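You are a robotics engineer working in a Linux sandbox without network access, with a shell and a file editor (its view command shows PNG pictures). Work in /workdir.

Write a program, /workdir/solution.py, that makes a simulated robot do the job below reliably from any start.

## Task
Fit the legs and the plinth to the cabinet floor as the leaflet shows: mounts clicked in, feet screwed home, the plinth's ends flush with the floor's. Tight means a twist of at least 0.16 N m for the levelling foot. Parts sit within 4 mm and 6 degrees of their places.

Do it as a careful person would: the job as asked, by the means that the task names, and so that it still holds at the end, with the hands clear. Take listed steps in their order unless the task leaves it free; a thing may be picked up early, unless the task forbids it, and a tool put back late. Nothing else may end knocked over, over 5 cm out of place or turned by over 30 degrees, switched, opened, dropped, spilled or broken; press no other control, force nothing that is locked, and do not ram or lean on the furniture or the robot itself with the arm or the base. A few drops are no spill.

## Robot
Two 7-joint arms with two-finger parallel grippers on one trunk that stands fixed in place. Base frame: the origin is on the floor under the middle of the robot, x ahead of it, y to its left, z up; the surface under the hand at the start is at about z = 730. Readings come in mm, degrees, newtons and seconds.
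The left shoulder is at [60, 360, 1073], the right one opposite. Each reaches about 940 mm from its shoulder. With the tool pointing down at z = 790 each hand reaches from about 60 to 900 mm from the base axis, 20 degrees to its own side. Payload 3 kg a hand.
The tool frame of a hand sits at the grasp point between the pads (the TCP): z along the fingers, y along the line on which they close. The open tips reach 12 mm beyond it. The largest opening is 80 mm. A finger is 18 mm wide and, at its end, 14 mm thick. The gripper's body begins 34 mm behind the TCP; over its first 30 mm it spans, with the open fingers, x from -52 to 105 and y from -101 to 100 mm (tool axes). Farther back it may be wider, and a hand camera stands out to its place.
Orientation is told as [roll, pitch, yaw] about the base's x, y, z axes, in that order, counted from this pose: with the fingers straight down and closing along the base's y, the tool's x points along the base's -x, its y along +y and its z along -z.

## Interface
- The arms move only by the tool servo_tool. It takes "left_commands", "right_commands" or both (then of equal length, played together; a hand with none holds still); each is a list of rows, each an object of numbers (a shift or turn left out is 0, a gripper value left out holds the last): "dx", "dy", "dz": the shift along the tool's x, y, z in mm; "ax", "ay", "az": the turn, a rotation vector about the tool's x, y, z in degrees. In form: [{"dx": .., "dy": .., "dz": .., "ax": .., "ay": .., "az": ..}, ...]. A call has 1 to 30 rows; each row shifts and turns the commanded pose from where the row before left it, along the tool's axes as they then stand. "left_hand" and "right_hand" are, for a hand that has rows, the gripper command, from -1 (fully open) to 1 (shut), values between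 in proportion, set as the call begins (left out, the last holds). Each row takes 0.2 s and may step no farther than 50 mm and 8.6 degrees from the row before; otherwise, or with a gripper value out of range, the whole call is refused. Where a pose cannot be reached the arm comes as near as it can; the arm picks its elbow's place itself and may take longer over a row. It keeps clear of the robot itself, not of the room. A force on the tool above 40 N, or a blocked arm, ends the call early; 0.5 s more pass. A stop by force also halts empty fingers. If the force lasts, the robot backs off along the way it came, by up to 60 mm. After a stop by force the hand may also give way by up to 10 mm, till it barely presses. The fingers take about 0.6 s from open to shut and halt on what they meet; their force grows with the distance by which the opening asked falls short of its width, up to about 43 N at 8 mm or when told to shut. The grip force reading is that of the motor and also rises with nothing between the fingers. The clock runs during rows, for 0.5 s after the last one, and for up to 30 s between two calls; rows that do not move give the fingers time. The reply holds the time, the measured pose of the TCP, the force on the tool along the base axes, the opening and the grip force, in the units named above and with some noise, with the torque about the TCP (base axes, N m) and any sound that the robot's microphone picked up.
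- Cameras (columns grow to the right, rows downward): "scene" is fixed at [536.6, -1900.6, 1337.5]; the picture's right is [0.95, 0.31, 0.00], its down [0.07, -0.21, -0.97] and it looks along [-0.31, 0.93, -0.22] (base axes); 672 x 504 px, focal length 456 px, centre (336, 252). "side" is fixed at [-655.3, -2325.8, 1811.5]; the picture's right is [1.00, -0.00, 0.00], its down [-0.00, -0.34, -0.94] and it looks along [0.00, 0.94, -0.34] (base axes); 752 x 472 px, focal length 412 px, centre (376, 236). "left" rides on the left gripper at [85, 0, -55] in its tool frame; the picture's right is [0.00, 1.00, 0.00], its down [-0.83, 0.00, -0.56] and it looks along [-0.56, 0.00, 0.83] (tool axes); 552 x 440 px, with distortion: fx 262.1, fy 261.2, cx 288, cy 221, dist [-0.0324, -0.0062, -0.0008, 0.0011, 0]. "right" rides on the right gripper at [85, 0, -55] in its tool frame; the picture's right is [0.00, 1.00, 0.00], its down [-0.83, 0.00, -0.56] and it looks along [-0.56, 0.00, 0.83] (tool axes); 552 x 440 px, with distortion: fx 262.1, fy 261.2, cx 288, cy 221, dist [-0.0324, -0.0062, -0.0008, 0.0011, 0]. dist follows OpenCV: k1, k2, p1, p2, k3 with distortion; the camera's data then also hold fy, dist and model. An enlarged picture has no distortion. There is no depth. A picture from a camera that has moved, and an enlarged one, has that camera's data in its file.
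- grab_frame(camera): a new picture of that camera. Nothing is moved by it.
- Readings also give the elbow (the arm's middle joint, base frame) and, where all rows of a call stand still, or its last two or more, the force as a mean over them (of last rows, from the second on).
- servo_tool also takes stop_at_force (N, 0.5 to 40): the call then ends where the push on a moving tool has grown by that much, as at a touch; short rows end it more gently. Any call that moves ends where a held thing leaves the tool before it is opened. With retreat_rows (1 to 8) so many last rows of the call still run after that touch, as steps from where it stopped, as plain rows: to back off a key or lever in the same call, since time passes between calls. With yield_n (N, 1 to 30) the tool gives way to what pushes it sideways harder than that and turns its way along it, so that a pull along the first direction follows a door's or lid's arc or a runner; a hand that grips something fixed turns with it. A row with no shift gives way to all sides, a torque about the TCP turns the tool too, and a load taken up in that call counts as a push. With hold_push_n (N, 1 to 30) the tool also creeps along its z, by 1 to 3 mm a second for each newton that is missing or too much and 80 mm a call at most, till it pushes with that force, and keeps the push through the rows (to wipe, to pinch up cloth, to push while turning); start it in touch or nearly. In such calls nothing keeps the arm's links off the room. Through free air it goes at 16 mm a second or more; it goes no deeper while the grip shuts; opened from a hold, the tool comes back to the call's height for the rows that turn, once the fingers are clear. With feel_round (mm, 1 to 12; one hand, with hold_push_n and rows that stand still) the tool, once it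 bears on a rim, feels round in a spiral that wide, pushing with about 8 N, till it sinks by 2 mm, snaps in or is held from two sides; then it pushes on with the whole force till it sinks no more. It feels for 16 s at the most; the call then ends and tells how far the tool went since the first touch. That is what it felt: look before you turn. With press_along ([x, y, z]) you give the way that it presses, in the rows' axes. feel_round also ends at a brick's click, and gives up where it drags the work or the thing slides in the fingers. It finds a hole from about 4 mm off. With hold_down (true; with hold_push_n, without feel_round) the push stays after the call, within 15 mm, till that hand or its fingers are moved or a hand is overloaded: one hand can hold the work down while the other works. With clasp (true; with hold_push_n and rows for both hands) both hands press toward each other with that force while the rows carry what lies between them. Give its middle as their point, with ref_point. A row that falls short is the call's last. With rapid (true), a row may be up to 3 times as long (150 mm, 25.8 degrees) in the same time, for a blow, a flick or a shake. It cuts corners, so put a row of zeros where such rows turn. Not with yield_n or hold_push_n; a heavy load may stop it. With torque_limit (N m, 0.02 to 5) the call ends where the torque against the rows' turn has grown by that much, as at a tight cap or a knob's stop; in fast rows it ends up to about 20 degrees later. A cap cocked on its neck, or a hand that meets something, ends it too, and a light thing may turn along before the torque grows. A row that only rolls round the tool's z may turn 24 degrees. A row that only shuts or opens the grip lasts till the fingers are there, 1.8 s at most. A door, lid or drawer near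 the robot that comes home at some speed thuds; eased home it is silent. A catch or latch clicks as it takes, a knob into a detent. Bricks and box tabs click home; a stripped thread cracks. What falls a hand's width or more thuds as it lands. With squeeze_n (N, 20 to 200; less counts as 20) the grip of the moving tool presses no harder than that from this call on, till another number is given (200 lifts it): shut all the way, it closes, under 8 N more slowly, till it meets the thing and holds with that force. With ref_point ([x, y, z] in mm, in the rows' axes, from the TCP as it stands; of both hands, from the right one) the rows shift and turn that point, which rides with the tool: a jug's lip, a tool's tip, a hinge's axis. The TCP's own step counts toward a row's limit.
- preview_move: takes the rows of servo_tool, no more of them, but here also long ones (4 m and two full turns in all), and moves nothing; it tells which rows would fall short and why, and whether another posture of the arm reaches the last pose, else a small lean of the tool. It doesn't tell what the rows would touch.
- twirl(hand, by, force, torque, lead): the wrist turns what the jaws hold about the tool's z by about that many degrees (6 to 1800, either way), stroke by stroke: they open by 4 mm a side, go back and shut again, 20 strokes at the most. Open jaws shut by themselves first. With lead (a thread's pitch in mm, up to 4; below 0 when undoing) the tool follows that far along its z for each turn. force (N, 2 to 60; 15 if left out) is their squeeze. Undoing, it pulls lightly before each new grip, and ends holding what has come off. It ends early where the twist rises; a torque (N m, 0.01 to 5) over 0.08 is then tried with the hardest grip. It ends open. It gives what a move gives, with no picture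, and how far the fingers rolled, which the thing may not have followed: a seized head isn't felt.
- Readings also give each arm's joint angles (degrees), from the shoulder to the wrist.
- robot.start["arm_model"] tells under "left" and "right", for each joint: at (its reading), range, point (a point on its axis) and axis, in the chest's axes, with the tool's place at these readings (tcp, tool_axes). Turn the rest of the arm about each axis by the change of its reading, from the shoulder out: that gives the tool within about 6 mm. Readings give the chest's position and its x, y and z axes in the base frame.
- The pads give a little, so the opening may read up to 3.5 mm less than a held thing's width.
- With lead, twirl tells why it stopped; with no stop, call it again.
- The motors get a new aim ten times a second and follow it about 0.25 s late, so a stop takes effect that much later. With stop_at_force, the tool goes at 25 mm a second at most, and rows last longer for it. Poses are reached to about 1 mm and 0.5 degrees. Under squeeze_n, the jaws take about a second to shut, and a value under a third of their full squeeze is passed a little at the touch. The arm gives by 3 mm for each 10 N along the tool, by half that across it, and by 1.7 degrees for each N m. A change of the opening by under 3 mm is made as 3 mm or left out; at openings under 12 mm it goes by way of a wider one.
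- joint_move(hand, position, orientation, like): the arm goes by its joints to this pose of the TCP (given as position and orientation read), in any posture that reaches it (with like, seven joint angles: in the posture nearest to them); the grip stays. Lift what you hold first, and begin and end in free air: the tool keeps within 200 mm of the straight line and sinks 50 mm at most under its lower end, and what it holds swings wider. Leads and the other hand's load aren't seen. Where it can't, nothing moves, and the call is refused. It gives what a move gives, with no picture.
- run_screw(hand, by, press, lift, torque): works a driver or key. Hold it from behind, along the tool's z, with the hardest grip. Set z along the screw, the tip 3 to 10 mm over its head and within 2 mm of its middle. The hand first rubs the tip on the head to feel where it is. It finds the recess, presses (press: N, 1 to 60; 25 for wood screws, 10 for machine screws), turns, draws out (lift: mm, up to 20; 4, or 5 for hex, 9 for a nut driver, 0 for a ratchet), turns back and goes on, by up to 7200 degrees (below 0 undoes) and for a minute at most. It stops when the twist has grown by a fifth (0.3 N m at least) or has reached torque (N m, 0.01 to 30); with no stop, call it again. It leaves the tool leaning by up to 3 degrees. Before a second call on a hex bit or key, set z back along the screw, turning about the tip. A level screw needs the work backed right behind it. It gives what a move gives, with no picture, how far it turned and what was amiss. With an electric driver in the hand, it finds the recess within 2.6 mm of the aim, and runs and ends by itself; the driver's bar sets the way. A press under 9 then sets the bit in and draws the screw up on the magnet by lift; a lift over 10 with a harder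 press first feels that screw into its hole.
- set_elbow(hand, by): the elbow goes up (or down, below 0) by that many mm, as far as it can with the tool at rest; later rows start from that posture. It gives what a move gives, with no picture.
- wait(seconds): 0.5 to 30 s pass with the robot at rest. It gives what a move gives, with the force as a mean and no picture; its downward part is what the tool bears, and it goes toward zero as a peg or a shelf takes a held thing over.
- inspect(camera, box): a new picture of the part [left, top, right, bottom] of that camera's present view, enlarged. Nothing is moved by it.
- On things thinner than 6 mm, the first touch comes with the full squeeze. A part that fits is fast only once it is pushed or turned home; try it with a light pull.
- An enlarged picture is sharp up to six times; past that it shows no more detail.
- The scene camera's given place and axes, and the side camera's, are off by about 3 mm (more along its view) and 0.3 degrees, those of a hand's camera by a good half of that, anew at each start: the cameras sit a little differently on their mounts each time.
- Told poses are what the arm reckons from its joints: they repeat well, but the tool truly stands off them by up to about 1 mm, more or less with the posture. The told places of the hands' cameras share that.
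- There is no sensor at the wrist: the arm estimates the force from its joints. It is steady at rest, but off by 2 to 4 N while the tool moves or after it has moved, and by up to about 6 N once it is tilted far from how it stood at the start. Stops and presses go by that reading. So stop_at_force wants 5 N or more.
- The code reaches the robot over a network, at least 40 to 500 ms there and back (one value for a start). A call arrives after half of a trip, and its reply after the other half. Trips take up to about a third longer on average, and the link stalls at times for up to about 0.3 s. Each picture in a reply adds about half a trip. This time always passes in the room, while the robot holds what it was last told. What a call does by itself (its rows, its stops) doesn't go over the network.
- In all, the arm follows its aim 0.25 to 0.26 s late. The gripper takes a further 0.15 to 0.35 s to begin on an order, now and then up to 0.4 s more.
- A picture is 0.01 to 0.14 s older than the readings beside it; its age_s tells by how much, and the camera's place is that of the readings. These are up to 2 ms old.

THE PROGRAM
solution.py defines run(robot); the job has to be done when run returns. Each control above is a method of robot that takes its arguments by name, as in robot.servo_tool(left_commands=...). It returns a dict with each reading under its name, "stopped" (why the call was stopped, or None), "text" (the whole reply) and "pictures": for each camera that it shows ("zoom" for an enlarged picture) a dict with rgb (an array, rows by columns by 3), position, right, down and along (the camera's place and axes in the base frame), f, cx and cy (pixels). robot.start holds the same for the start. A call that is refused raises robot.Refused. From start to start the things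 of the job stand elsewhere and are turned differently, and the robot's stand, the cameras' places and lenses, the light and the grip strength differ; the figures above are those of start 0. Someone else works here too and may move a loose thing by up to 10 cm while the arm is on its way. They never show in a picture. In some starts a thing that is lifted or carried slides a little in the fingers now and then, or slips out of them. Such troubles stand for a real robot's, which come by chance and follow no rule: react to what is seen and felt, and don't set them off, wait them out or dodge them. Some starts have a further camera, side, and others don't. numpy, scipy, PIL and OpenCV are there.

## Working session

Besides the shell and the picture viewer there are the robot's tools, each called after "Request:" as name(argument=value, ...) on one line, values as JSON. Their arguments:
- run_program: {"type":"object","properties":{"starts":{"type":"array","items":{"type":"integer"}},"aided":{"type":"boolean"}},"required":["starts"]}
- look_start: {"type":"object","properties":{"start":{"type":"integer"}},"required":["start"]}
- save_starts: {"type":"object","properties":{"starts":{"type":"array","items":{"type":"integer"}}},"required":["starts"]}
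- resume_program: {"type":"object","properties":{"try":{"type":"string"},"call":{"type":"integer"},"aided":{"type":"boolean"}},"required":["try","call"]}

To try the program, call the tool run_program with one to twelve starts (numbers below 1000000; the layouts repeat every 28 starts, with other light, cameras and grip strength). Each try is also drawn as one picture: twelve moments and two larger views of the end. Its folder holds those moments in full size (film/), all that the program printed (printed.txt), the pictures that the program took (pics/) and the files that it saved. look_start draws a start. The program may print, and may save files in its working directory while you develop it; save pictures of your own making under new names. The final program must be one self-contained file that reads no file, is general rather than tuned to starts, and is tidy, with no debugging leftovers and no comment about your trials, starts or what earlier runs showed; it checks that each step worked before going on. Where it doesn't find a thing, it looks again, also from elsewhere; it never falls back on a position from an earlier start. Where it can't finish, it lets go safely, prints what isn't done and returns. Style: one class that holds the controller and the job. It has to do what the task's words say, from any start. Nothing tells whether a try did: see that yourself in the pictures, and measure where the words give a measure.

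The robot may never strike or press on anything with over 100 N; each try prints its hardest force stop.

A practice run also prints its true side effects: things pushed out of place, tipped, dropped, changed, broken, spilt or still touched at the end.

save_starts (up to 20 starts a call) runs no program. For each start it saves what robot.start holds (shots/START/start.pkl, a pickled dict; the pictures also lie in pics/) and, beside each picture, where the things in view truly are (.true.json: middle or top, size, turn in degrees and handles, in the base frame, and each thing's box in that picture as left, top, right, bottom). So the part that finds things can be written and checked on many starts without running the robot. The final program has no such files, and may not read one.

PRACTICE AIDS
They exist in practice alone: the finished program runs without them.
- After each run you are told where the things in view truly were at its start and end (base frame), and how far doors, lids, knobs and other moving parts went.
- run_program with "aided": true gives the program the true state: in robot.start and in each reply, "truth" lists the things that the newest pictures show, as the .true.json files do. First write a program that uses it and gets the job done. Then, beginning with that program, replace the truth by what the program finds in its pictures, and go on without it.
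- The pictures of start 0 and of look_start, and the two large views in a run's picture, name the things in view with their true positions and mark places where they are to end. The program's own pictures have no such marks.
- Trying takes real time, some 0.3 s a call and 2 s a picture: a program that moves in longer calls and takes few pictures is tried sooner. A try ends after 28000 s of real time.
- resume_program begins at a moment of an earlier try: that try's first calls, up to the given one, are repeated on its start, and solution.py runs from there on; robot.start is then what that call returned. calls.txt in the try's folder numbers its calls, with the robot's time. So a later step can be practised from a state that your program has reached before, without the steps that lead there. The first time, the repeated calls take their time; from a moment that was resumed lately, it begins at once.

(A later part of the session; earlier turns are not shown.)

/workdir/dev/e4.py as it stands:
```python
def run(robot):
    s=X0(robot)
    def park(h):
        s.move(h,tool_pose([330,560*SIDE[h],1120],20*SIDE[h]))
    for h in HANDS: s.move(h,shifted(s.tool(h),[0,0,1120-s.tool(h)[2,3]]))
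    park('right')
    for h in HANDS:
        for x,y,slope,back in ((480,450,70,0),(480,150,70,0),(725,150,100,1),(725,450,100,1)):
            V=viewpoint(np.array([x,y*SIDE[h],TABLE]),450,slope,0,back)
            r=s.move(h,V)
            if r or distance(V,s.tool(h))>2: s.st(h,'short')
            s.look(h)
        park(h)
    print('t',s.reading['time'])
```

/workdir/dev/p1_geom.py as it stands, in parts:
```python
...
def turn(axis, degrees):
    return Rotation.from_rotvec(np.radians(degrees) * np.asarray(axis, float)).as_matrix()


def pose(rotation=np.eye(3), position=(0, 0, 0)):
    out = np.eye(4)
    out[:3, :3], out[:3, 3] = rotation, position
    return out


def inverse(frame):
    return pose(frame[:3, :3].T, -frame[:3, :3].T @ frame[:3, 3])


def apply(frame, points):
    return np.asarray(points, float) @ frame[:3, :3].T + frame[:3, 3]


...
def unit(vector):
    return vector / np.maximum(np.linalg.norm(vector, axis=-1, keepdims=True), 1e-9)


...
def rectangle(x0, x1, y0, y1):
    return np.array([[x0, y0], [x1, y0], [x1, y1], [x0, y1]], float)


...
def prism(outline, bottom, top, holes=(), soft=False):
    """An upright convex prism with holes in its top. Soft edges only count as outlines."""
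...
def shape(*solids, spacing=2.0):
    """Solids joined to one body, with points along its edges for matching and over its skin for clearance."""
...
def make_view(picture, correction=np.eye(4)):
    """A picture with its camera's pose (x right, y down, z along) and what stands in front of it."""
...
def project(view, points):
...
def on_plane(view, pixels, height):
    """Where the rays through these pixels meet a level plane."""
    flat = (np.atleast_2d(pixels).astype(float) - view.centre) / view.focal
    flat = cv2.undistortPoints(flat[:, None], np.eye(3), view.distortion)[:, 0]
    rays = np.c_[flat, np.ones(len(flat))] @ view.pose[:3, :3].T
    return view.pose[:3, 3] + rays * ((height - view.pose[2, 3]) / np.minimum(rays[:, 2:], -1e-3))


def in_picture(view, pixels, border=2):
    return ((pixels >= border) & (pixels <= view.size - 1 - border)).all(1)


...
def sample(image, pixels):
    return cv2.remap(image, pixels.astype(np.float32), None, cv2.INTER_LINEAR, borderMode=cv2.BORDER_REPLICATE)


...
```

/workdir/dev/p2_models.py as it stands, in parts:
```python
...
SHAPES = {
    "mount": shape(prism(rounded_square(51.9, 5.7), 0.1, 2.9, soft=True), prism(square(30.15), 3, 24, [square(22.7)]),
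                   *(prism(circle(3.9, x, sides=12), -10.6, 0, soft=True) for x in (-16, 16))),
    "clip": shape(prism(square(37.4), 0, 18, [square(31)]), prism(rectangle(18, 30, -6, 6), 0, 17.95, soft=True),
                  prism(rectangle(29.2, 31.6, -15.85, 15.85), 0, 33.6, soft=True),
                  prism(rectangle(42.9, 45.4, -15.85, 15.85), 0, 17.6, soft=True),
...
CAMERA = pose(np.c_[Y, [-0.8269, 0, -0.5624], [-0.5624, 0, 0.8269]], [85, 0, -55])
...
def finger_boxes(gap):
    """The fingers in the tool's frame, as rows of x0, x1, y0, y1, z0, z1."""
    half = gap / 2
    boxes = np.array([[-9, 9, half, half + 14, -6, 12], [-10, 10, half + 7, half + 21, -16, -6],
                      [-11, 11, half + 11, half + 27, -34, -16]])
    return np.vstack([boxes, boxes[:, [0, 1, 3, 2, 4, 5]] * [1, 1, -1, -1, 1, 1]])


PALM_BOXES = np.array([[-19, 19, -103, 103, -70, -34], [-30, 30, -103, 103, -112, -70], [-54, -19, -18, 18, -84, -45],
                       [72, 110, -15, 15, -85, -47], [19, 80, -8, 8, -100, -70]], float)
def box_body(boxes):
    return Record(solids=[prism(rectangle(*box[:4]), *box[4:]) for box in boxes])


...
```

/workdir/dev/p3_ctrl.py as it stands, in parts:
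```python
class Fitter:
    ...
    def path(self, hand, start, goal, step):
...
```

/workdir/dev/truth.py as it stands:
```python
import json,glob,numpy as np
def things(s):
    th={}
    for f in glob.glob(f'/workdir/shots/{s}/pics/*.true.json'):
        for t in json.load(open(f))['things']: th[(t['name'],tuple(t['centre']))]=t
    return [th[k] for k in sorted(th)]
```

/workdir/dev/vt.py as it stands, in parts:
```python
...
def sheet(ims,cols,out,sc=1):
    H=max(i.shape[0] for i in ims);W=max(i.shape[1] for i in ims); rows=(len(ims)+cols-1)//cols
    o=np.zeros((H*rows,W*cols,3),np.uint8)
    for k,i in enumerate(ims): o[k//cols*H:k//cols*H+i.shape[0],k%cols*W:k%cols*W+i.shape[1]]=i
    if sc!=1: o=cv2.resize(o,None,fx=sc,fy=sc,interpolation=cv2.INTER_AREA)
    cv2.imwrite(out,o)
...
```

Request:
run_program(starts=[1,3,5,14,15,19,20,25], aided=true)

```text
start 1: the program ran to its end; ended at 47 s after 21 calls; force stops 0; side effects: none; picture: runs/014_start1/film.png
truly, at the start (base frame, mm): cabinet leg middle [775.0, -479.0, 769.0], turned 139.0 degrees; cabinet leg middle [438.0, -285.0, 769.0], turned 27.0 degrees; cabinet leg middle [542.0, -320.0, 769.0], turned 35.0 degrees; cabinet leg middle [921.0, -235.0, 769.0], turned -113.0 degrees; plinth clip middle [499.0, 206.0, 747.0], turned 68.0 degrees; plinth clip middle [486.0, 112.0, 747.0], turned 95.0 degrees; plinth board middle [817.0, -113.0, 778.0], turned -89.0 degrees; leg mount middle [739.0, 228.0, 754.0], turned -91.0 degrees; levelling foot middle [596.0, -505.0, 744.0], turned -37.0 degrees; leg mount middle [684.0, 98.0, 748.0], turned 110.0 degrees; levelling foot middle [517.0, -111.0, 744.0], turned 35.0 degrees; leg mount middle [662.0, 358.0, 747.0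], turned -150.0 degrees; levelling foot middle [496.0, -212.0, 744.0], turned 91.0 degrees; leg mount middle [821.0, 138.0, 754.0], turned -91.0 degrees; levelling foot middle [485.0, -428.0, 744.0], turned -102.0 degrees; mount board middle [780.0, 183.0, 739.0], turned -91.0 degrees
truly, at the end (base frame, mm): cabinet leg middle [775.0, -479.0, 769.0], turned 139.0 degrees; cabinet leg middle [438.0, -285.0, 769.0], turned 27.0 degrees; cabinet leg middle [542.0, -320.0, 769.0], turned 35.0 degrees; cabinet leg middle [921.0, -235.0, 769.0], turned -113.0 degrees; plinth clip middle [499.0, 206.0, 747.0], turned 68.0 degrees; plinth clip middle [486.0, 112.0, 747.0], turned 95.0 degrees; plinth board middle [817.0, -113.0, 778.0], turned -89.0 degrees; leg mount middle [739.0, 228.0, 754.0], turned -91.0 degrees; levelling foot middle [596.0, -505.0, 744.0], turned -37.0 degrees; leg mount middle [684.0, 98.0, 748.0], turned 110.0 degrees; levelling foot middle [517.0, -111.0, 744.0], turned 35.0 degrees; leg mount middle [662.0, 358.0, 747.0], turned -150.0 degrees; levelling foot middle [496.0, -212.0, 744.0], turned 91.0 degrees; leg mount middle [821.0, 138.0, 754.0], turned -91.0 degrees; levelling foot middle [485.0, -428.0, 744.0], turned -102.0 degrees; electric cross screwdriver middle [691.0, 564.0, 889.0], turned 0.0 degrees
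t 47.0

start 3: the program ran to its end; ended at 46 s after 21 calls; force stops 0; side effects: none; picture: runs/014_start3/film.png
truly, at the start (base frame, mm): cabinet leg middle [444.0, -265.0, 769.0], turned -155.0 degrees; cabinet leg middle [707.0, -507.0, 769.0], turned 142.0 degrees; cabinet leg middle [905.0, -192.0, 769.0], turned 94.0 degrees; cabinet leg middle [761.0, -365.0, 775.0], turned -90.0 degrees; plinth clip middle [476.0, 190.0, 747.0], turned -168.0 degrees; plinth clip middle [449.0, 10.0, 747.0], turned 177.0 degrees; plinth board middle [776.0, -63.0, 778.0], turned -91.0 degrees; leg mount middle [793.0, 210.0, 748.0], turned -90.0 degrees; levelling foot middle [445.0, -108.0, 744.0], turned 158.0 degrees; leg mount middle [587.0, 397.0, 747.0], turned 174.0 degrees; levelling foot middle [421.0, -413.0, 744.0], turned 110.0 degrees; leg mount middle [707.0, 414.0, 747.0], turned -10.0 degrees; levelling foot middle [575.0, -470.0, 744.0], turned -151.0 degrees; leg mount middle [896.0, -87.0, 747.0], turned 180.0 degrees; levelling foot middle [916.0, -271.0, 744.0], turned 100.0 degrees; leg board middle [661.0, -325.0, 740.0], turned -90.0 degrees
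truly, at the end (base frame, mm): cabinet leg middle [444.0, -265.0, 769.0], turned -155.0 degrees; cabinet leg middle [707.0, -507.0, 769.0], turned 142.0 degrees; cabinet leg middle [905.0, -192.0, 769.0], turned 94.0 degrees; cabinet leg middle [761.0, -365.0, 775.0], turned -90.0 degrees; plinth clip middle [476.0, 190.0, 747.0], turned -168.0 degrees; plinth clip middle [449.0, 10.0, 747.0], turned 177.0 degrees; plinth board middle [776.0, -63.0, 778.0], turned -91.0 degrees; leg mount middle [793.0, 210.0, 748.0], turned -90.0 degrees; levelling foot middle [445.0, -108.0, 744.0], turned 158.0 degrees; leg mount middle [587.0, 397.0, 747.0], turned 174.0 degrees; levelling foot middle [421.0, -413.0, 744.0], turned 110.0 degrees; leg mount middle [707.0, 414.0, 747.0], turned -10.0 degrees; levelling foot middle [575.0, -470.0, 744.0], turned -151.0 degrees; leg mount middle [896.0, -87.0, 747.0], turned 180.0 degrees; levelling foot middle [916.0, -271.0, 744.0], turned 100.0 degrees; electric cross screwdriver middle [641.0, 614.0, 889.0], turned 0.0 degrees
t 46.1

start 5: the program ran to its end; ended at 47 s after 21 calls; force stops 0; side effects: none; picture: runs/014_start5/film.png
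truly, at the start (base frame, mm): cabinet leg middle [651.0, 15.0, 775.0], turned -90.0 degrees; cabinet leg middle [592.0, -214.0, 769.0], turned -99.0 degrees; cabinet leg middle [877.0, 37.0, 769.0], turned 60.0 degrees; cabinet leg middle [913.0, 160.0, 769.0], turned -178.0 degrees; plinth clip middle [412.0, 522.0, 747.0], turned 90.0 degrees; plinth clip middle [389.0, 283.0, 747.0], turned 37.0 degrees; plinth board middle [719.0, 274.0, 778.0], turned -88.0 degrees; leg mount middle [672.0, 656.0, 747.0], turned 7.0 degrees; levelling foot middle [400.0, 203.0, 744.0], turned 86.0 degrees; leg mount middle [826.0, 227.0, 747.0], turned 55.0 degrees; levelling foot middle [462.0, 40.0, 746.0], turned 62.0 degrees; leg mount middle [593.0, 652.0, 747.0], turned 179.0 degrees; levelling foot middle [527.0, -174.0, 744.0], turned 125.0 degrees; leg mount middle [515.0, 482.0, 747.0], turned -23.0 degrees; levelling foot middle [761.0, -112.0, 746.0], turned 133.0 degrees; cabinet floor middle [586.0, 250.0, 747.0], turned -90.0 degrees
truly, at the end (base frame, mm): cabinet leg middle [651.0, 15.0, 775.0], turned -90.0 degrees; cabinet leg middle [592.0, -214.0, 769.0], turned -99.0 degrees; cabinet leg middle [877.0, 37.0, 769.0], turned 60.0 degrees; cabinet leg middle [913.0, 160.0, 769.0], turned -178.0 degrees; plinth clip middle [412.0, 522.0, 747.0], turned 90.0 degrees; plinth clip middle [389.0, 283.0, 747.0], turned 37.0 degrees; plinth board middle [719.0, 274.0, 778.0], turned -88.0 degrees; leg mount middle [672.0, 656.0, 747.0], turned 7.0 degrees; levelling foot middle [400.0, 203.0, 744.0], turned 86.0 degrees; leg mount middle [826.0, 227.0, 747.0], turned 55.0 degrees; levelling foot middle [462.0, 40.0, 746.0], turned 62.0 degrees; leg mount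 middle [593.0, 652.0, 747.0], turned 179.0 degrees; levelling foot middle [527.0, -174.0, 744.0], turned 125.0 degrees; leg mount middle [515.0, 482.0, 747.0], turned -23.0 degrees; levelling foot middle [761.0, -112.0, 746.0], turned 133.0 degrees
short t=30.9 [392.5, -149.0, 1077.5] [-0.2, 14.1, 0.1] F [1.0, -0.5, -0.8] T [0.1, 0.17, 0.15] gap 80.0 
t 47.1

start 14: the program ran to its end; ended at 46 s after 21 calls; force stops 0; side effects: none; picture: runs/014_start14/film.png
truly, at the start (base frame, mm): cabinet leg middle [415.0, -342.0, 769.0], turned -85.0 degrees; cabinet leg middle [456.0, -74.0, 769.0], turned 29.0 degrees; cabinet leg middle [725.0, -450.0, 769.0], turned -31.0 degrees; cabinet leg middle [728.0, -227.0, 745.0], turned -89.0 degrees; plinth clip middle [461.0, 299.0, 747.0], turned -163.0 degrees; plinth clip middle [551.0, 156.0, 747.0], turned 120.0 degrees; plinth board middle [785.0, -49.0, 778.0], turned -93.0 degrees; leg mount middle [568.0, 319.0, 747.0], turned -173.0 degrees; levelling foot middle [883.0, -122.0, 744.0], turned 174.0 degrees; leg mount middle [434.0, 204.0, 747.0], turned -152.0 degrees; levelling foot middle [472.0, -267.0, 744.0], turned -38.0 degrees; leg mount middle [633.0, 415.0, 747.0], turned 80.0 degrees; levelling foot middle [492.0, -467.0, 744.0], turned -79.0 degrees; leg mount middle [785.0, 179.0, 754.0], turned -91.0 degrees; levelling foot middle [818.0, -311.0, 746.0], turned 57.0 degrees; leg board middle [661.0, -325.0, 740.0], turned -90.0 degrees
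truly, at the end (base frame, mm): cabinet leg middle [415.0, -342.0, 769.0], turned -85.0 degrees; cabinet leg middle [456.0, -74.0, 769.0], turned 29.0 degrees; cabinet leg middle [725.0, -450.0, 769.0], turned -31.0 degrees; cabinet leg middle [728.0, -227.0, 745.0], turned -89.0 degrees; plinth clip middle [461.0, 299.0, 747.0], turned -163.0 degrees; plinth clip middle [551.0, 156.0, 747.0], turned 120.0 degrees; plinth board middle [785.0, -49.0, 778.0], turned -93.0 degrees; leg mount middle [568.0, 319.0, 747.0], turned -173.0 degrees; levelling foot middle [883.0, -122.0, 744.0], turned 174.0 degrees; leg mount middle [434.0, 204.0, 747.0], turned -152.0 degrees; levelling foot middle [472.0, -267.0, 744.0], turned -38.0 degrees; leg mount middle [633.0, 415.0, 747.0], turned 80.0 degrees; levelling foot middle [492.0, -467.0, 744.0], turned -79.0 degrees; leg mount middle [785.0, 179.0, 754.0], turned -91.0 degrees; levelling foot middle [818.0, -311.0, 746.0], turned 57.0 degrees; electric cross screwdriver middle [641.0, 614.0, 889.0], turned 0.0 degrees
short t=27.3 [393.5, -452.1, 1079.1] [0.0, 13.9, -0.4] F [-0.6, -0.3, 0.3] T [-0.02, -0.07, -0.08] gap 80.0 
t 45.5

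start 15: the program ran to its end; ended at 44 s after 21 calls; force stops 0; side effects: none; picture: runs/014_start15/film.png
truly, at the start (base frame, mm): cabinet leg middle [848.0, -23.0, 769.0], turned 100.0 degrees; cabinet leg middle [861.0, -323.0, 769.0], turned 137.0 degrees; cabinet leg middle [838.0, -251.0, 769.0], turned -143.0 degrees; cabinet leg middle [775.0, -134.0, 769.0], turned 83.0 degrees; plinth clip middle [496.0, 449.0, 747.0], turned 32.0 degrees; plinth clip middle [439.0, 134.0, 747.0], turned 76.0 degrees; plinth board middle [767.0, 58.0, 778.0], turned -101.0 degrees; leg mount middle [402.0, 285.0, 747.0], turned 83.0 degrees; levelling foot middle [410.0, -137.0, 744.0], turned -63.0 degrees; leg mount middle [570.0, 248.0, 749.0], turned 99.0 degrees; levelling foot middle [571.0, -352.0, 744.0], turned 52.0 degrees; leg mount middle [716.0, 475.0, 747.0], turned -3.0 degrees; levelling foot middle [581.0, -185.0, 751.0], turned -90.0 degrees; leg mount middle [622.0, 477.0, 747.0], turned -127.0 degrees; levelling foot middle [388.0, -41.0, 744.0], turned -1.0 degrees; mount board middle [661.0, 335.0, 739.0], turned -90.0 degrees
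truly, at the end (base frame, mm): cabinet leg middle [848.0, -23.0, 769.0], turned 100.0 degrees; cabinet leg middle [861.0, -323.0, 769.0], turned 137.0 degrees; cabinet leg middle [838.0, -251.0, 769.0], turned -143.0 degrees; cabinet leg middle [775.0, -134.0, 769.0], turned 83.0 degrees; plinth clip middle [496.0, 449.0, 747.0], turned 32.0 degrees; plinth clip middle [439.0, 134.0, 747.0], turned 76.0 degrees; plinth board middle [767.0, 58.0, 778.0], turned -101.0 degrees; leg mount middle [402.0, 285.0, 747.0], turned 83.0 degrees; levelling foot middle [410.0, -137.0, 744.0], turned -63.0 degrees; leg mount middle [570.0, 248.0, 749.0], turned 99.0 degrees; levelling foot middle [571.0, -352.0, 744.0], turned 52.0 degrees; leg mount middle [716.0, 475.0, 747.0], turned -3.0 degrees; levelling foot middle [581.0, -185.0, 751.0], turned -90.0 degrees; leg mount middle [622.0, 477.0, 747.0], turned -127.0 degrees; levelling foot middle [388.0, -41.0, 744.0], turned -1.0 degrees; electric cross screwdriver middle [591.0, 714.0, 889.0], turned 0.0 degrees
t 43.5

start 19: the program ran to its end; ended at 44 s after 21 calls; force stops 0; side effects: none; picture: runs/014_start19/film.png
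truly, at the start (base frame, mm): cabinet leg middle [762.0, -457.0, 769.0], turned -37.0 degrees; cabinet leg middle [834.0, -228.0, 769.0], turned 154.0 degrees; cabinet leg middle [682.0, -467.0, 769.0], turned 89.0 degrees; cabinet leg middle [929.0, -307.0, 769.0], turned 162.0 degrees; plinth clip middle [594.0, 296.0, 747.0], turned -177.0 degrees; plinth clip middle [485.0, 113.0, 747.0], turned 90.0 degrees; plinth board middle [838.0, -35.0, 778.0], turned -81.0 degrees; leg mount middle [599.0, 186.0, 747.0], turned 16.0 degrees; levelling foot middle [464.0, -235.0, 744.0], turned 168.0 degrees; leg mount middle [439.0, 4.0, 747.0], turned 1.0 degrees; levelling foot middle [526.0, -452.0, 744.0], turned 65.0 degrees; leg mount middle [575.0, 420.0, 747.0], turned -43.0 degrees; levelling foot middle [821.0, -387.0, 744.0], turned -15.0 degrees; leg mount middle [773.0, 187.0, 754.0], turned -83.0 degrees; levelling foot middle [463.0, -111.0, 744.0], turned -105.0 degrees; mount board middle [726.0, 226.0, 739.0], turned -83.0 degrees
truly, at the end (base frame, mm): cabinet leg middle [762.0, -457.0, 769.0], turned -37.0 degrees; cabinet leg middle [834.0, -228.0, 769.0], turned 154.0 degrees; cabinet leg middle [682.0, -467.0, 769.0], turned 89.0 degrees; cabinet leg middle [929.0, -307.0, 769.0], turned 162.0 degrees; plinth clip middle [594.0, 296.0, 747.0], turned -177.0 degrees; plinth clip middle [485.0, 113.0, 747.0], turned 90.0 degrees; plinth board middle [838.0, -35.0, 778.0], turned -81.0 degrees; leg mount middle [599.0, 186.0, 747.0], turned 16.0 degrees; levelling foot middle [464.0, -235.0, 744.0], turned 168.0 degrees; leg mount middle [439.0, 4.0, 747.0], turned 1.0 degrees; levelling foot middle [526.0, -452.0, 744.0], turned 65.0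 degrees; leg mount middle [575.0, 420.0, 747.0], turned -43.0 degrees; levelling foot middle [821.0, -387.0, 744.0], turned -15.0 degrees; leg mount middle [773.0, 187.0, 754.0], turned -83.0 degrees; levelling foot middle [463.0, -111.0, 744.0], turned -105.0 degrees; electric cross screwdriver middle [641.0, 614.0, 889.0], turned 0.0 degrees
t 43.6

start 20: the program ran to its end; ended at 42 s after 21 calls; force stops 0; side effects: none; picture: runs/014_start20/film.png
truly, at the start (base frame, mm): cabinet leg middle [904.0, -201.0, 769.0], turned -90.0 degrees; cabinet leg middle [842.0, -41.0, 769.0], turned 73.0 degrees; cabinet leg middle [779.0, -184.0, 769.0], turned -37.0 degrees; cabinet leg middle [423.0, -252.0, 769.0], turned -112.0 degrees; plinth clip middle [495.0, 289.0, 747.0], turned -149.0 degrees; plinth clip middle [519.0, 196.0, 747.0], turned 169.0 degrees; plinth board middle [718.0, -56.0, 778.0], turned -89.0 degrees; leg mount middle [615.0, 414.0, 747.0], turned 27.0 degrees; levelling foot middle [454.0, -178.0, 744.0], turned 106.0 degrees; leg mount middle [390.0, -81.0, 747.0], turned 23.0 degrees; levelling foot middle [597.0, -493.0, 744.0], turned 48.0 degrees; leg mount middle [433.0, 148.0, 747.0], turned -25.0 degrees; levelling foot middle [825.0, -332.0, 744.0], turned 83.0 degrees; leg mount middle [824.0, 32.0, 747.0], turned 88.0 degrees; levelling foot middle [501.0, -431.0, 746.0], turned -3.0 degrees; cabinet floor middle [586.0, -50.0, 747.0], turned -90.0 degrees
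truly, at the end (base frame, mm): cabinet leg middle [904.0, -201.0, 769.0], turned -90.0 degrees; cabinet leg middle [842.0, -41.0, 769.0], turned 73.0 degrees; cabinet leg middle [779.0, -184.0, 769.0], turned -37.0 degrees; cabinet leg middle [423.0, -252.0, 769.0], turned -112.0 degrees; plinth clip middle [495.0, 289.0, 747.0], turned -149.0 degrees; plinth clip middle [519.0, 196.0, 747.0], turned 169.0 degrees; plinth board middle [718.0, -56.0, 778.0], turned -89.0 degrees; leg mount middle [615.0, 414.0, 747.0], turned 27.0 degrees; levelling foot middle [454.0, -178.0, 744.0], turned 106.0 degrees; leg mount middle [390.0, -81.0, 747.0], turned 23.0 degrees; levelling foot middle [597.0, -493.0, 744.0], turned 48.0 degrees; leg mount middle [433.0, 148.0, 747.0], turned -25.0 degrees; levelling foot middle [825.0, -332.0, 744.0], turned 83.0 degrees; leg mount middle [824.0, 32.0, 747.0], turned 88.0 degrees; levelling foot middle [501.0, -431.0, 746.0], turned -3.0 degrees; electric cross screwdriver middle [591.0, 614.0, 889.0], turned 0.0 degrees
t 42.3

start 25: the program ran to its end; ended at 54 s after 21 calls; force stops 0; side effects: none; picture: runs/014_start25/film.png
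truly, at the start (base frame, mm): cabinet leg middle [905.0, -324.0, 769.0], turned -49.0 degrees; cabinet leg middle [336.0, -301.0, 769.0], turned 24.0 degrees; cabinet leg middle [603.0, -571.0, 769.0], turned 165.0 degrees; cabinet leg middle [374.0, -166.0, 769.0], turned 176.0 degrees; plinth clip middle [594.0, 274.0, 747.0], turned 46.0 degrees; plinth clip middle [373.0, 118.0, 747.0], turned 108.0 degrees; plinth board middle [741.0, -159.0, 778.0], turned -87.0 degrees; leg mount middle [483.0, 63.0, 747.0], turned 176.0 degrees; levelling foot middle [612.0, -510.0, 746.0], turned 32.0 degrees; leg mount middle [721.0, 277.0, 747.0], turned 136.0 degrees; levelling foot middle [842.0, -397.0, 744.0], turned -112.0 degrees; leg mount middle [845.0, -125.0, 747.0], turned -166.0 degrees; levelling foot middle [399.0, -91.0, 744.0], turned 30.0 degrees; leg mount middle [704.0, 58.0, 754.0], turned 97.0 degrees; levelling foot middle [488.0, -591.0, 744.0], turned 31.0 degrees; mount board middle [661.0, 135.0, 739.0], turned -90.0 degrees
truly, at the end (base frame, mm): cabinet leg middle [905.0, -324.0, 769.0], turned -49.0 degrees; cabinet leg middle [336.0, -301.0, 769.0], turned 24.0 degrees; cabinet leg middle [603.0, -571.0, 769.0], turned 165.0 degrees; cabinet leg middle [374.0, -166.0, 769.0], turned 176.0 degrees; plinth clip middle [594.0, 274.0, 747.0], turned 46.0 degrees; plinth clip middle [373.0, 118.0, 747.0], turned 108.0 degrees; plinth board middle [741.0, -159.0, 778.0], turned -87.0 degrees; leg mount middle [483.0, 63.0, 747.0], turned 176.0 degrees; levelling foot middle [612.0, -510.0, 746.0], turned 32.0 degrees; leg mount middle [721.0, 277.0, 747.0], turned 136.0 degrees; levelling foot middle [842.0, -397.0, 744.0], turned -112.0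 degrees; leg mount middle [845.0, -125.0, 747.0], turned -166.0 degrees; levelling foot middle [399.0, -91.0, 744.0], turned 30.0 degrees; leg mount middle [704.0, 58.0, 754.0], turned 97.0 degrees; levelling foot middle [488.0, -591.0, 744.0], turned 31.0 degrees; electric cross screwdriver middle [591.0, 514.0, 889.0], turned 0.0 degrees
t 53.6
```

```bash
cd /workdir; ls runs | tail -9; ls runs/*_start14/pics
```

```text
013_start0
014_start1
014_start14
014_start15
014_start19
014_start20
014_start25
014_start3
014_start5
000_left.json
000_left.png
000_right.json
000_right.png
000_scene.json
000_scene.png
000_side.json
000_side.png
006_left.json
006_left.png
009_left.json
009_left.png
012_left.json
012_left.png
014_left.json
014_left.png
018_right.json
018_right.png
020_right.json
020_right.png
024_right.json
024_right.png
026_right.json
026_right.png
```

```bash
cd /workdir && cat runs/014_start25/pics/006_left.true.json 2>/dev/null | head -3; cat > dev/sv.py <<'EOF'
import sys; sys.path.insert(0,'/workdir/dev')
from vt import *
import glob
def survey_views(run):
    fs=sorted(f for f in glob.glob(f'/workdir/runs/{run}/pics/*.png') if ('left' in f or 'right' in f) and '/000_' not in f)[:8]
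    out=[]
    for f in fs:
        d=json.load(open(f[:-4]+'.json')); d['rgb']=cv2.imread(f)[:,:,::-1].copy(); v=make_view(d); v.hand='left' if 'left' in f else 'right'
        v.blockers=[(box_body(np.vstack([finger_boxes(80),PALM_BOXES[:1]])),v.pose@inverse(CAMERA))]
        out.append(v)
    return out
if __name__=='__main__':
    vs=survey_views(sys.argv[1])
    ims=[v.rgb[:,:,::-1] if i%4>=2 else v.rgb[::-1,::-1,::-1] for i,v in enumerate(vs)]
    sheet([ims[i] for i in (3,2,6,7,0,1,5,4)],4,'/tmp/a.png',0.9)
EOF
python3 dev/sv.py 014_start25
```

```text
(no output)
```

View /tmp/a.png

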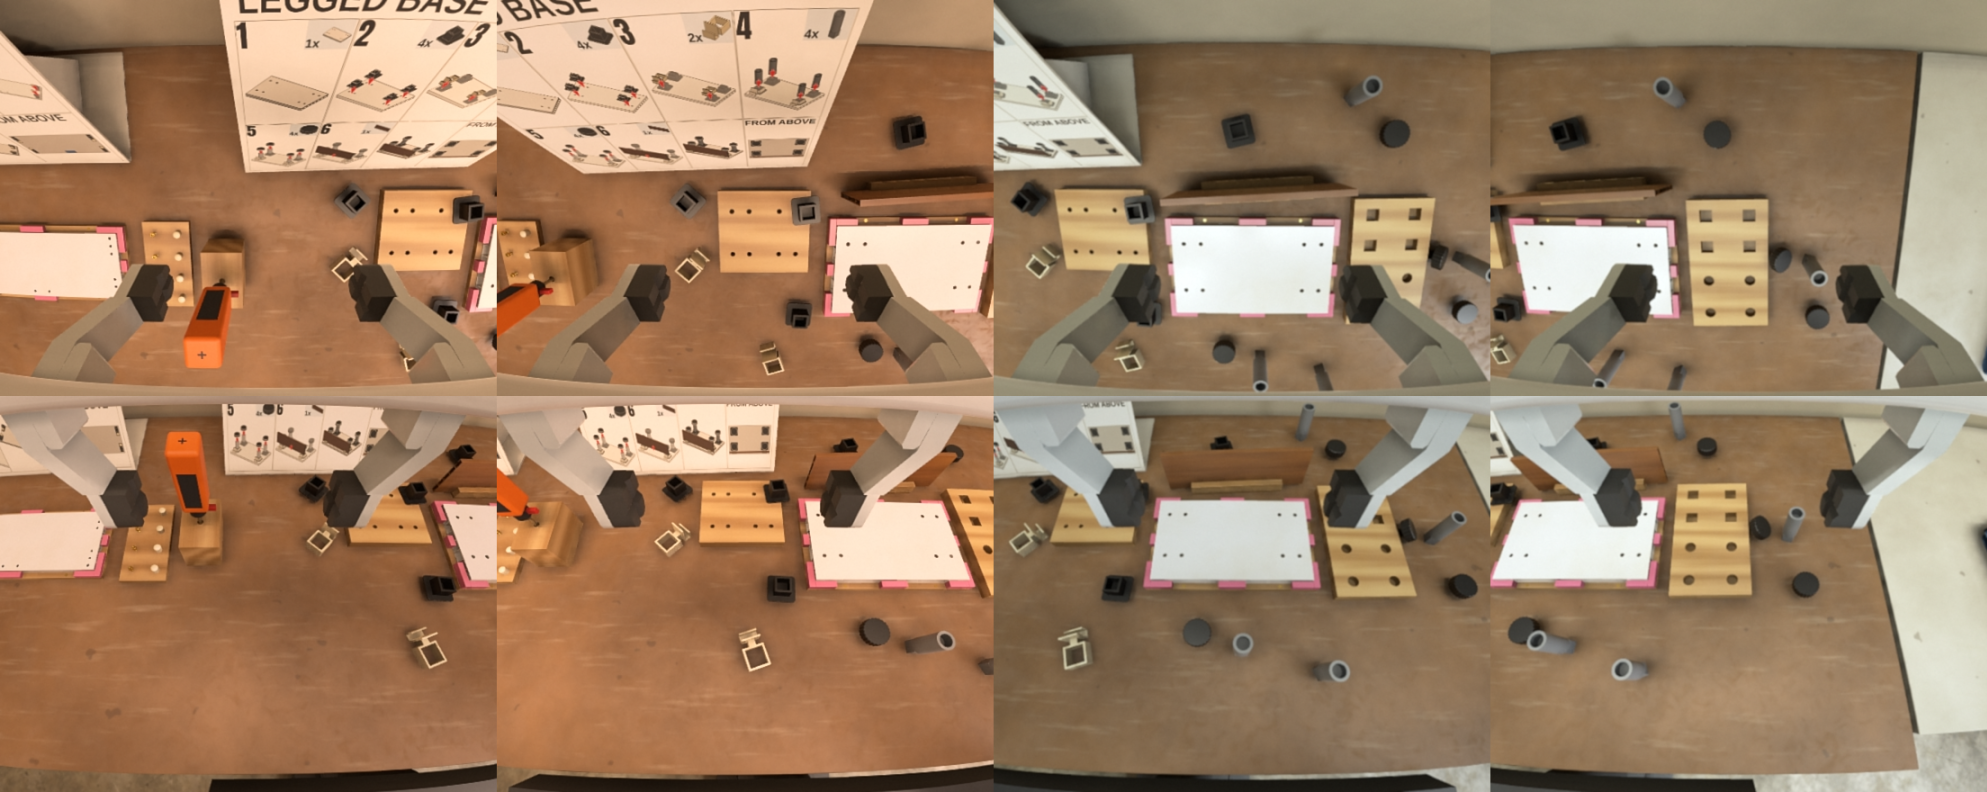

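```bash
cd /workdir && cat > /tmp/t.py <<'EOF'
import sys; sys.path.insert(0,'/workdir/dev')
from sv import *
vs=survey_views('014_start25')
order=(3,2,6,7,0,1,5,4)
def pix(mx,my):
    mx/=.9;my/=.9; k=int(my//440)*4+int(mx//552); i=order[k]; p=np.array([mx%552,my%440])
    if i%4<2: p=[551,439]-p
    return vs[i],p
def tri(*ms):
    A=np.zeros((3,3));b=np.zeros(3)
    for m in ms:
        v,p=pix(*m); o=v.pose[:3,3]; d=unit(on_plane(v,p,700)[0]-o); M=np.eye(3)-np.outer(d,d); A+=M;b+=M@o
    return np.round(np.linalg.solve(A,b))
def pl(m,z=730): v,p=pix(*m); return np.round(on_plane(v,p,z)[0])
print('driver top',tri((202,355),(182,441)),[pl(m,tri((202,355),(182,441))[2]) for m in((185,367),(220,367),(190,338),(222,338))])
print('leaflet foot',pl((246,172)),pl((584,173)),pl((810,167)),pl((1141,166)))
print('leaflet "1"',tri((243,38),(243,38)) if 0 else '', 'two',tri((337,35),(519,47)), 'three',tri((468,33),(604,30)) )
print('wall',pl((180,45)),pl((900,43)),pl((1300,41)),pl((1700,47)))
print('right edge',pl((1918,55)),pl((1880,380)),pl((1915,765)))
print('near edge',pl((700,770)))
print('leaflet base',pl((1137,56)),pl((130,160)),pl((122,53)))
print('legboard',[pl(m,750) for m in((1686,199),(1767,199),(1692,325),(1768,325))])
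print('mountboard',[pl(m,748) for m in((718,192),(809,192),(721,271),(808,271))])
print('jig',[pl(m,750) for m in((1166,219),(1340,219),(1170,317),(1334,317))])
print('stand',[pl(m,745) for m in((1202,176),(1313,176))],[pl(m,745) for m in((1190,483),(1283,483),(1190,490))])
for v in vs: print(np.round(v.pose[:3,3]),np.round((v.pose@inverse(CAMERA))[:3,3]))
EOF
python3 /tmp/t.py
```

```text
driver top [591. 513. 957.] [array([575., 531., 957.]), array([576., 492., 957.]), array([613., 523., 957.]), array([613., 489., 957.])]
leaflet foot [774. 474. 730.] [773. 477. 730.] [784.  48. 730.] [785.  61. 730.]
leaflet "1"  two [911. 379. 939.] three [907. 275. 965.]
wall [996. 587. 730.] [1002. -104.  730.] [ 999. -230.  730.] [ 996. -364.  730.]
right edge [ 988. -752.  730.] [ 299. -754.  730.] [ 191. -747.  730.]
near edge [193. 203. 730.]
leaflet base [978.  55. 730.] [797. 691. 730.] [985. 691. 730.]
legboard [array([ 729., -335.,  750.]), array([ 729., -484.,  750.]), array([ 466., -335.,  750.]), array([ 467., -490.,  750.])]
mountboard [array([739., 218., 748.]), array([739.,  52., 748.]), array([583., 216., 748.]), array([583.,  47., 748.])]
jig [array([687.,  13., 750.]), array([ 687., -311.,  750.]), array([479.,  20., 750.]), array([ 480., -314.,  750.])]
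stand [array([767., -57., 745.]), array([ 767., -258.,  745.])] [array([738., -59., 745.]), array([ 739., -268.,  745.]), array([718., -60., 745.])]
[ 325.  449. 1153.] [ 395.  449. 1079.]
[ 326.  151. 1152.] [ 395.  151. 1078.]
[ 802.  150. 1173.] [ 747.  150. 1088.]
[ 802.  450. 1173.] [ 747.  450. 1088.]
[ 325. -451. 1153.] [ 394. -451. 1079.]
[ 326. -151. 1153.] [ 395. -151. 1079.]
[ 803. -150. 1172.] [ 748. -149. 1088.]
[ 803. -450. 1175.] [ 748. -450. 1090.]
```

```bash
cd /workdir && cat > /tmp/t2.py <<'EOF'
import sys; sys.path.insert(0,'/workdir/dev')
from sv import *
def mosaic(vs,res=1.5,z=735):
    xs=np.arange(1080,200,-res); ys=np.arange(850,-750,-res)
    P=np.stack(np.broadcast_arrays(xs[:,None],ys[None,:],z),-1).reshape(-1,3).astype(float)
    best=np.full(len(P),1e9); out=np.zeros((len(P),3),np.uint8)
    for v in vs:
        p=project(v,P); m=np.zeros(v.rgb.shape[:2],np.uint8)
        for b,at in v.blockers:
            for so in b.solids: cv2.fillConvexPoly(m,cv2.convexHull(project(v,apply(at,so.corners)).astype(np.int32)),1)
        m=cv2.dilate(m,np.ones((7,7)))
        pp=p.reshape(len(xs),len(ys),2)
        ok=in_picture(v,p)&(sample(m,pp).ravel()==0)
        d=np.where(ok,np.linalg.norm(P-v.pose[:3,3],axis=1),2e9)
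        c=sample(v.rgb,pp).reshape(-1,3); t=d<best; out[t]=c[t]; best[t]=d[t]
    return out.reshape(len(xs),len(ys),3)[:,:,::-1]
ims=[mosaic(survey_views(f'014_start{s}')) for s in (1,3,5,14,15,20)]
sheet(ims,2,'/tmp/a.png',0.9)
EOF
python3 /tmp/t2.py
```

```text
(no output)
```

View /tmp/a.png

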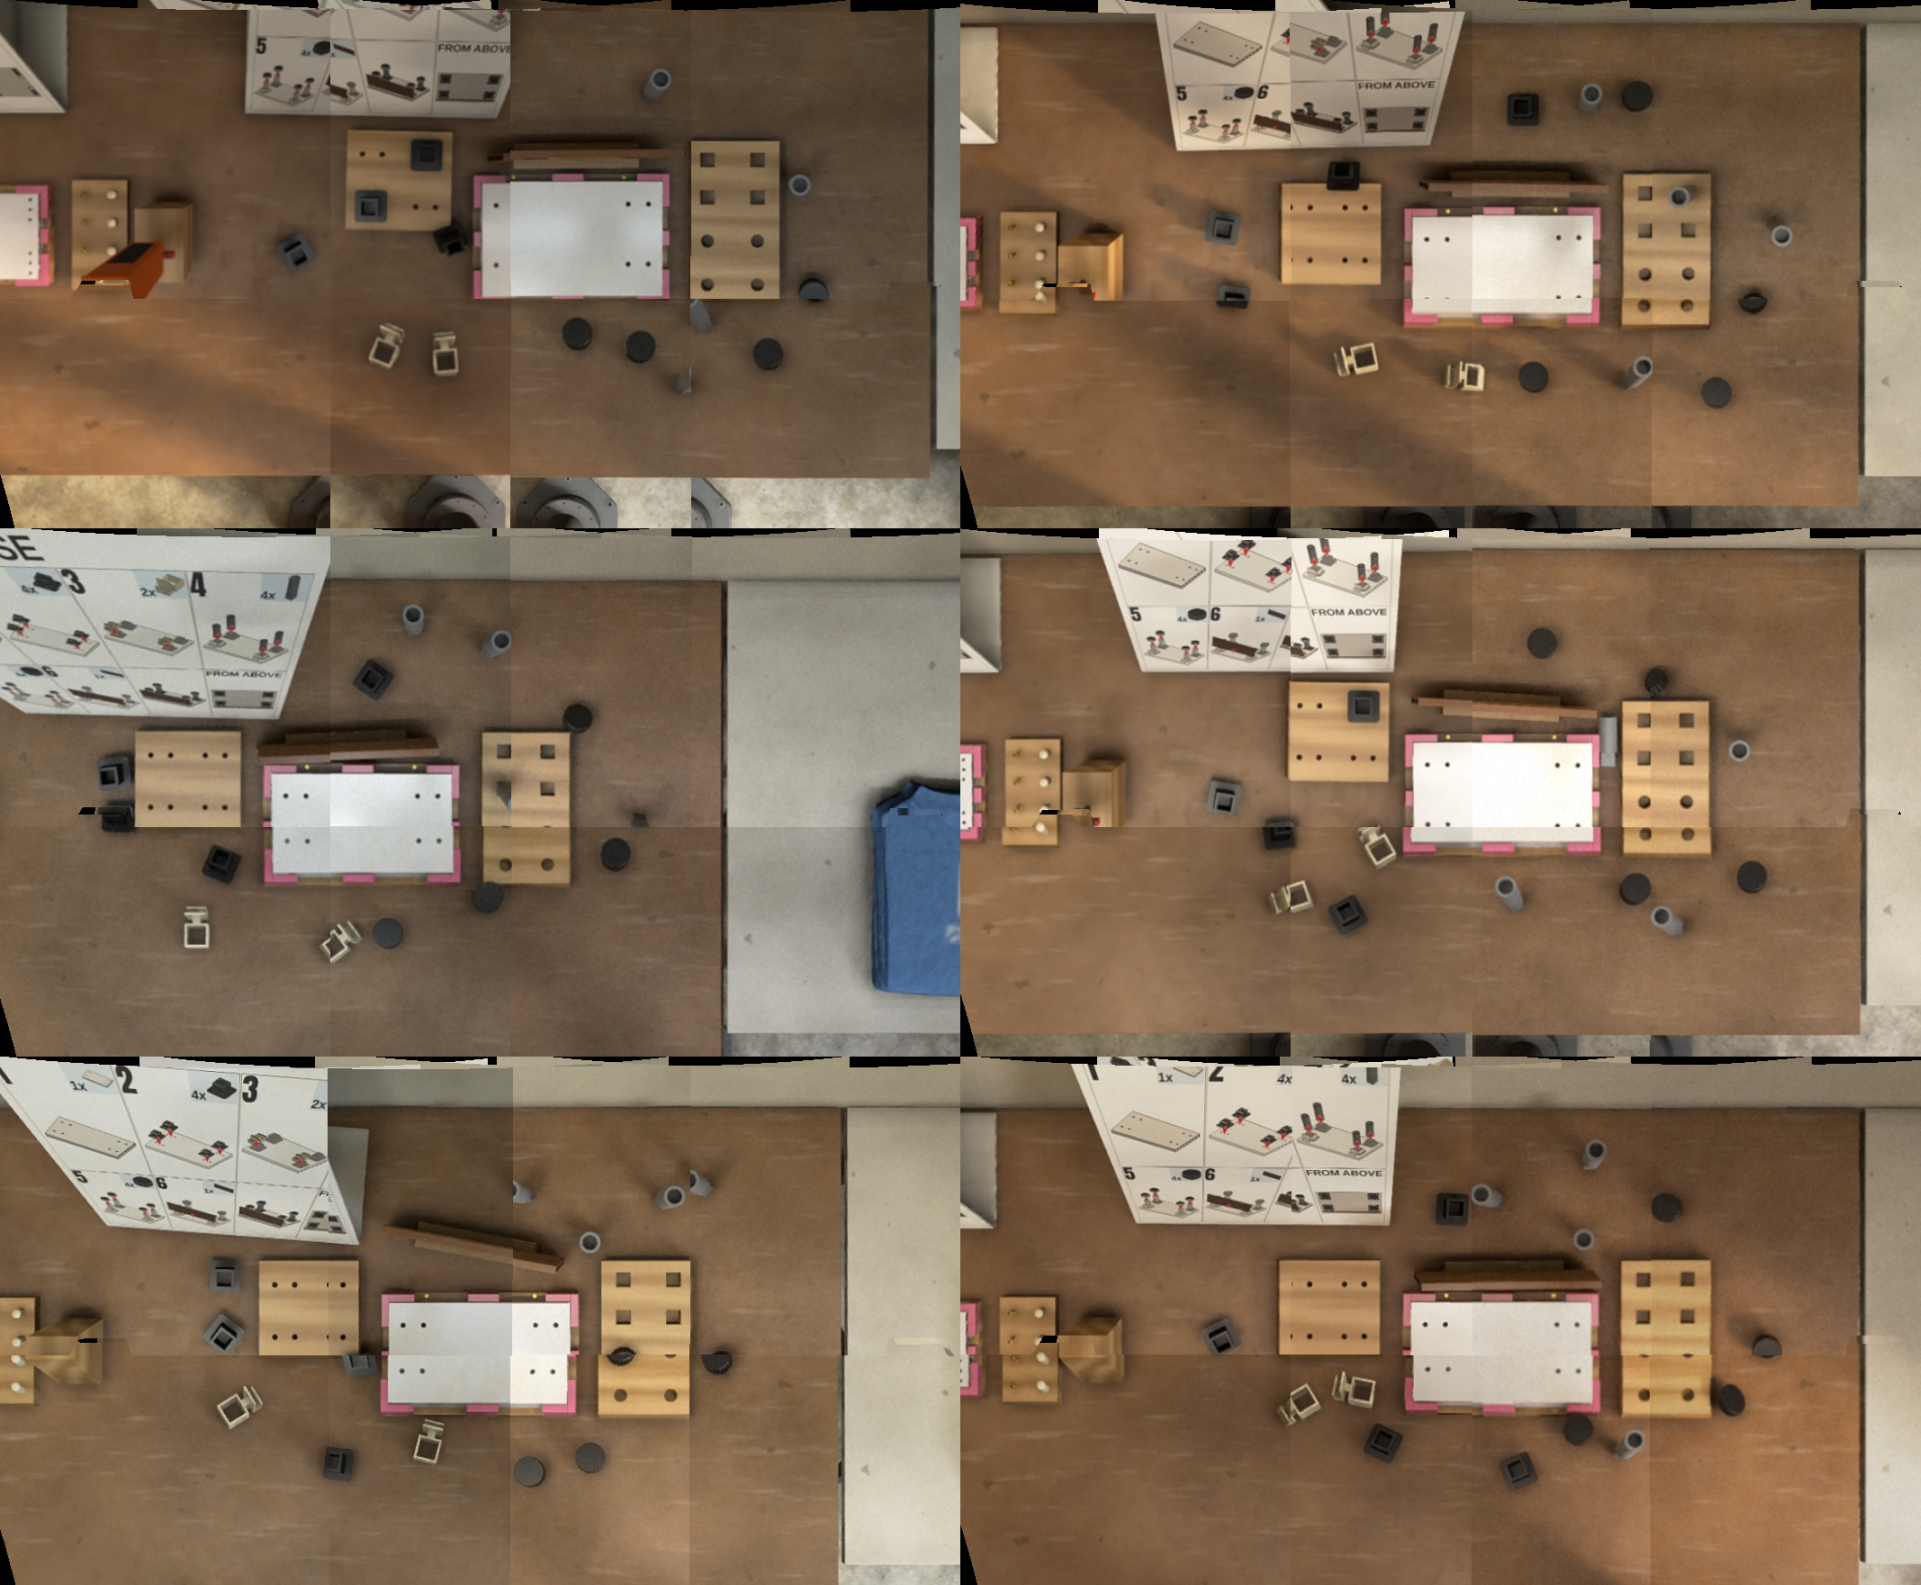

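```bash
cd /workdir
cat > dev/tp.py <<'EOF'
import sys; sys.path.insert(0,'/workdir/dev')
from sv import *
from truth import things
KIND={'leg mount':'mount','plinth clip':'clip','cabinet leg':'leg','levelling foot':'foot','plinth board':'plinth'}
def true_parts(s):
    out=[]
    for t in things(s):
        k=KIND.get(t['name'])
        if k:
            R=turn(Z,t['yaw']-90*(k=='clip')+90*(k=='plinth')); c=np.array(t['centre'])
            out.append(Record(kind=k,centre=c,tilt=t['tilt'],pose=pose(R,c-R@SHAPES[k].middle),yaw=t['yaw']))
    return out
def mask_of(v,body,at):
    m=np.zeros(v.rgb.shape[:2],np.uint8)
    for so in body.solids: cv2.fillConvexPoly(m,cv2.convexHull((project(v,apply(at,so.corners))*16).astype(np.int32)),1,shift=4)
    return m
FLOORS={1:(686,-100),3:(636,-50),5:(586,250),14:(636,-50),15:(586,50),19:(636,-50),20:(586,-50),25:(586,-150)}
EOF
cat > /tmp/t.py <<'EOF'
import sys; sys.path.insert(0,'/workdir/dev')
from tp import *
import matplotlib; matplotlib.use('Agg'); import matplotlib.pyplot as plt
fig,ax=plt.subplots(2,2,figsize=(17,13)); cols=dict(table='peru',mount='k',foot='purple',leg='b',clip='g',plinth='r',board='gold',floor='c',wall='gray',jig='hotpink')
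rng=np.random.default_rng(0)
def box(x0,x1,y0,y1,z0,z1): return shape(prism(rectangle(x0,x1,y0,y1),z0,z1),spacing=50)
D={k:[] for k in cols}
for s,(fx,fy) in FLOORS.items():
    P=true_parts(s); F=pose(position=[fx,fy,0])
    for v in survey_views(f'014_start{s}'):
        L=np.log(cv2.GaussianBlur(v.rgb.astype(np.float32),(0,0),.8)+6)
        fing=cv2.dilate(mask_of(v,*v.blockers[0]),np.ones((13,13)))>0
        ms={k:np.zeros(fing.shape,bool) for k in cols}; anyp=np.zeros(fing.shape,np.uint8)
        for p in P:
            m=mask_of(v,SHAPES[p.kind],p.pose); anyp|=m
            if not p.tilt: ms[p.kind]|=cv2.erode(m,np.ones((3,3) if p.kind=='clip' else (5,5)))>0
        anyp=cv2.dilate(anyp,np.ones((7,7) if 1 else 1))>0
        ms['board']=(mask_of(v,box(-95,145,-340,-210,749,750),F)>0)&~anyp
        ms['floor']=(mask_of(v,box(-80,80,-140,140,755,756),F)>0)&~anyp
        ms['wall']=(mask_of(v,box(414,415,-500,0,740,800),F)>0)&~anyp
        ms['table']=((mask_of(v,box(-380,-125,-590,580,729,730),F)|mask_of(v,box(250,400,-590,100,729,730),F)|mask_of(v,box(-130,400,-590,-370,729,730),F))>0)&~anyp
        ref=np.median(L[ms['table']&~fing],0)
        for k,m in ms.items():
            c=L[m&~fing]-ref
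            if len(c): D[k].append(c[rng.choice(len(c),min(len(c),300 if k=='table' else 50))])
    print(s,np.round(np.exp(ref)-6))
for k in cols:
    if not D[k]: continue
    c=np.vstack(D[k]); a=c[:,0]-c[:,2]; b=c[:,1]-(c[:,0]+c[:,2])/2; l=c.mean(1)
    ax[0,0].plot(a,l,'.',c=cols[k],ms=1.5,label=k); ax[0,1].plot(a,b,'.',c=cols[k],ms=1.5); ax[1,0].plot(c[:,0],c[:,2],'.',c=cols[k],ms=1.5);ax[1,1].plot(c[:,0]-c[:,1],l,'.',c=cols[k],ms=1.5)
ax[0,0].legend(markerscale=8); [a.grid() for a in ax.flat]; ax[0,0].set_title('R-B vs L');ax[0,1].set_title('R-B vs G');ax[1,0].set_title('R vs B');ax[1,1].set_title('R-G vs L')
plt.tight_layout(); plt.savefig('/tmp/a.png',dpi=90)
EOF
python3 /tmp/t.py
```

```text
Traceback (most recent call last):
  File "/tmp/t.py", line 3, in <module>
    import matplotlib; matplotlib.use('Agg'); import matplotlib.pyplot as plt
    ^^^^^^^^^^^^^^^^^
ModuleNotFoundError: No module named 'matplotlib'
```

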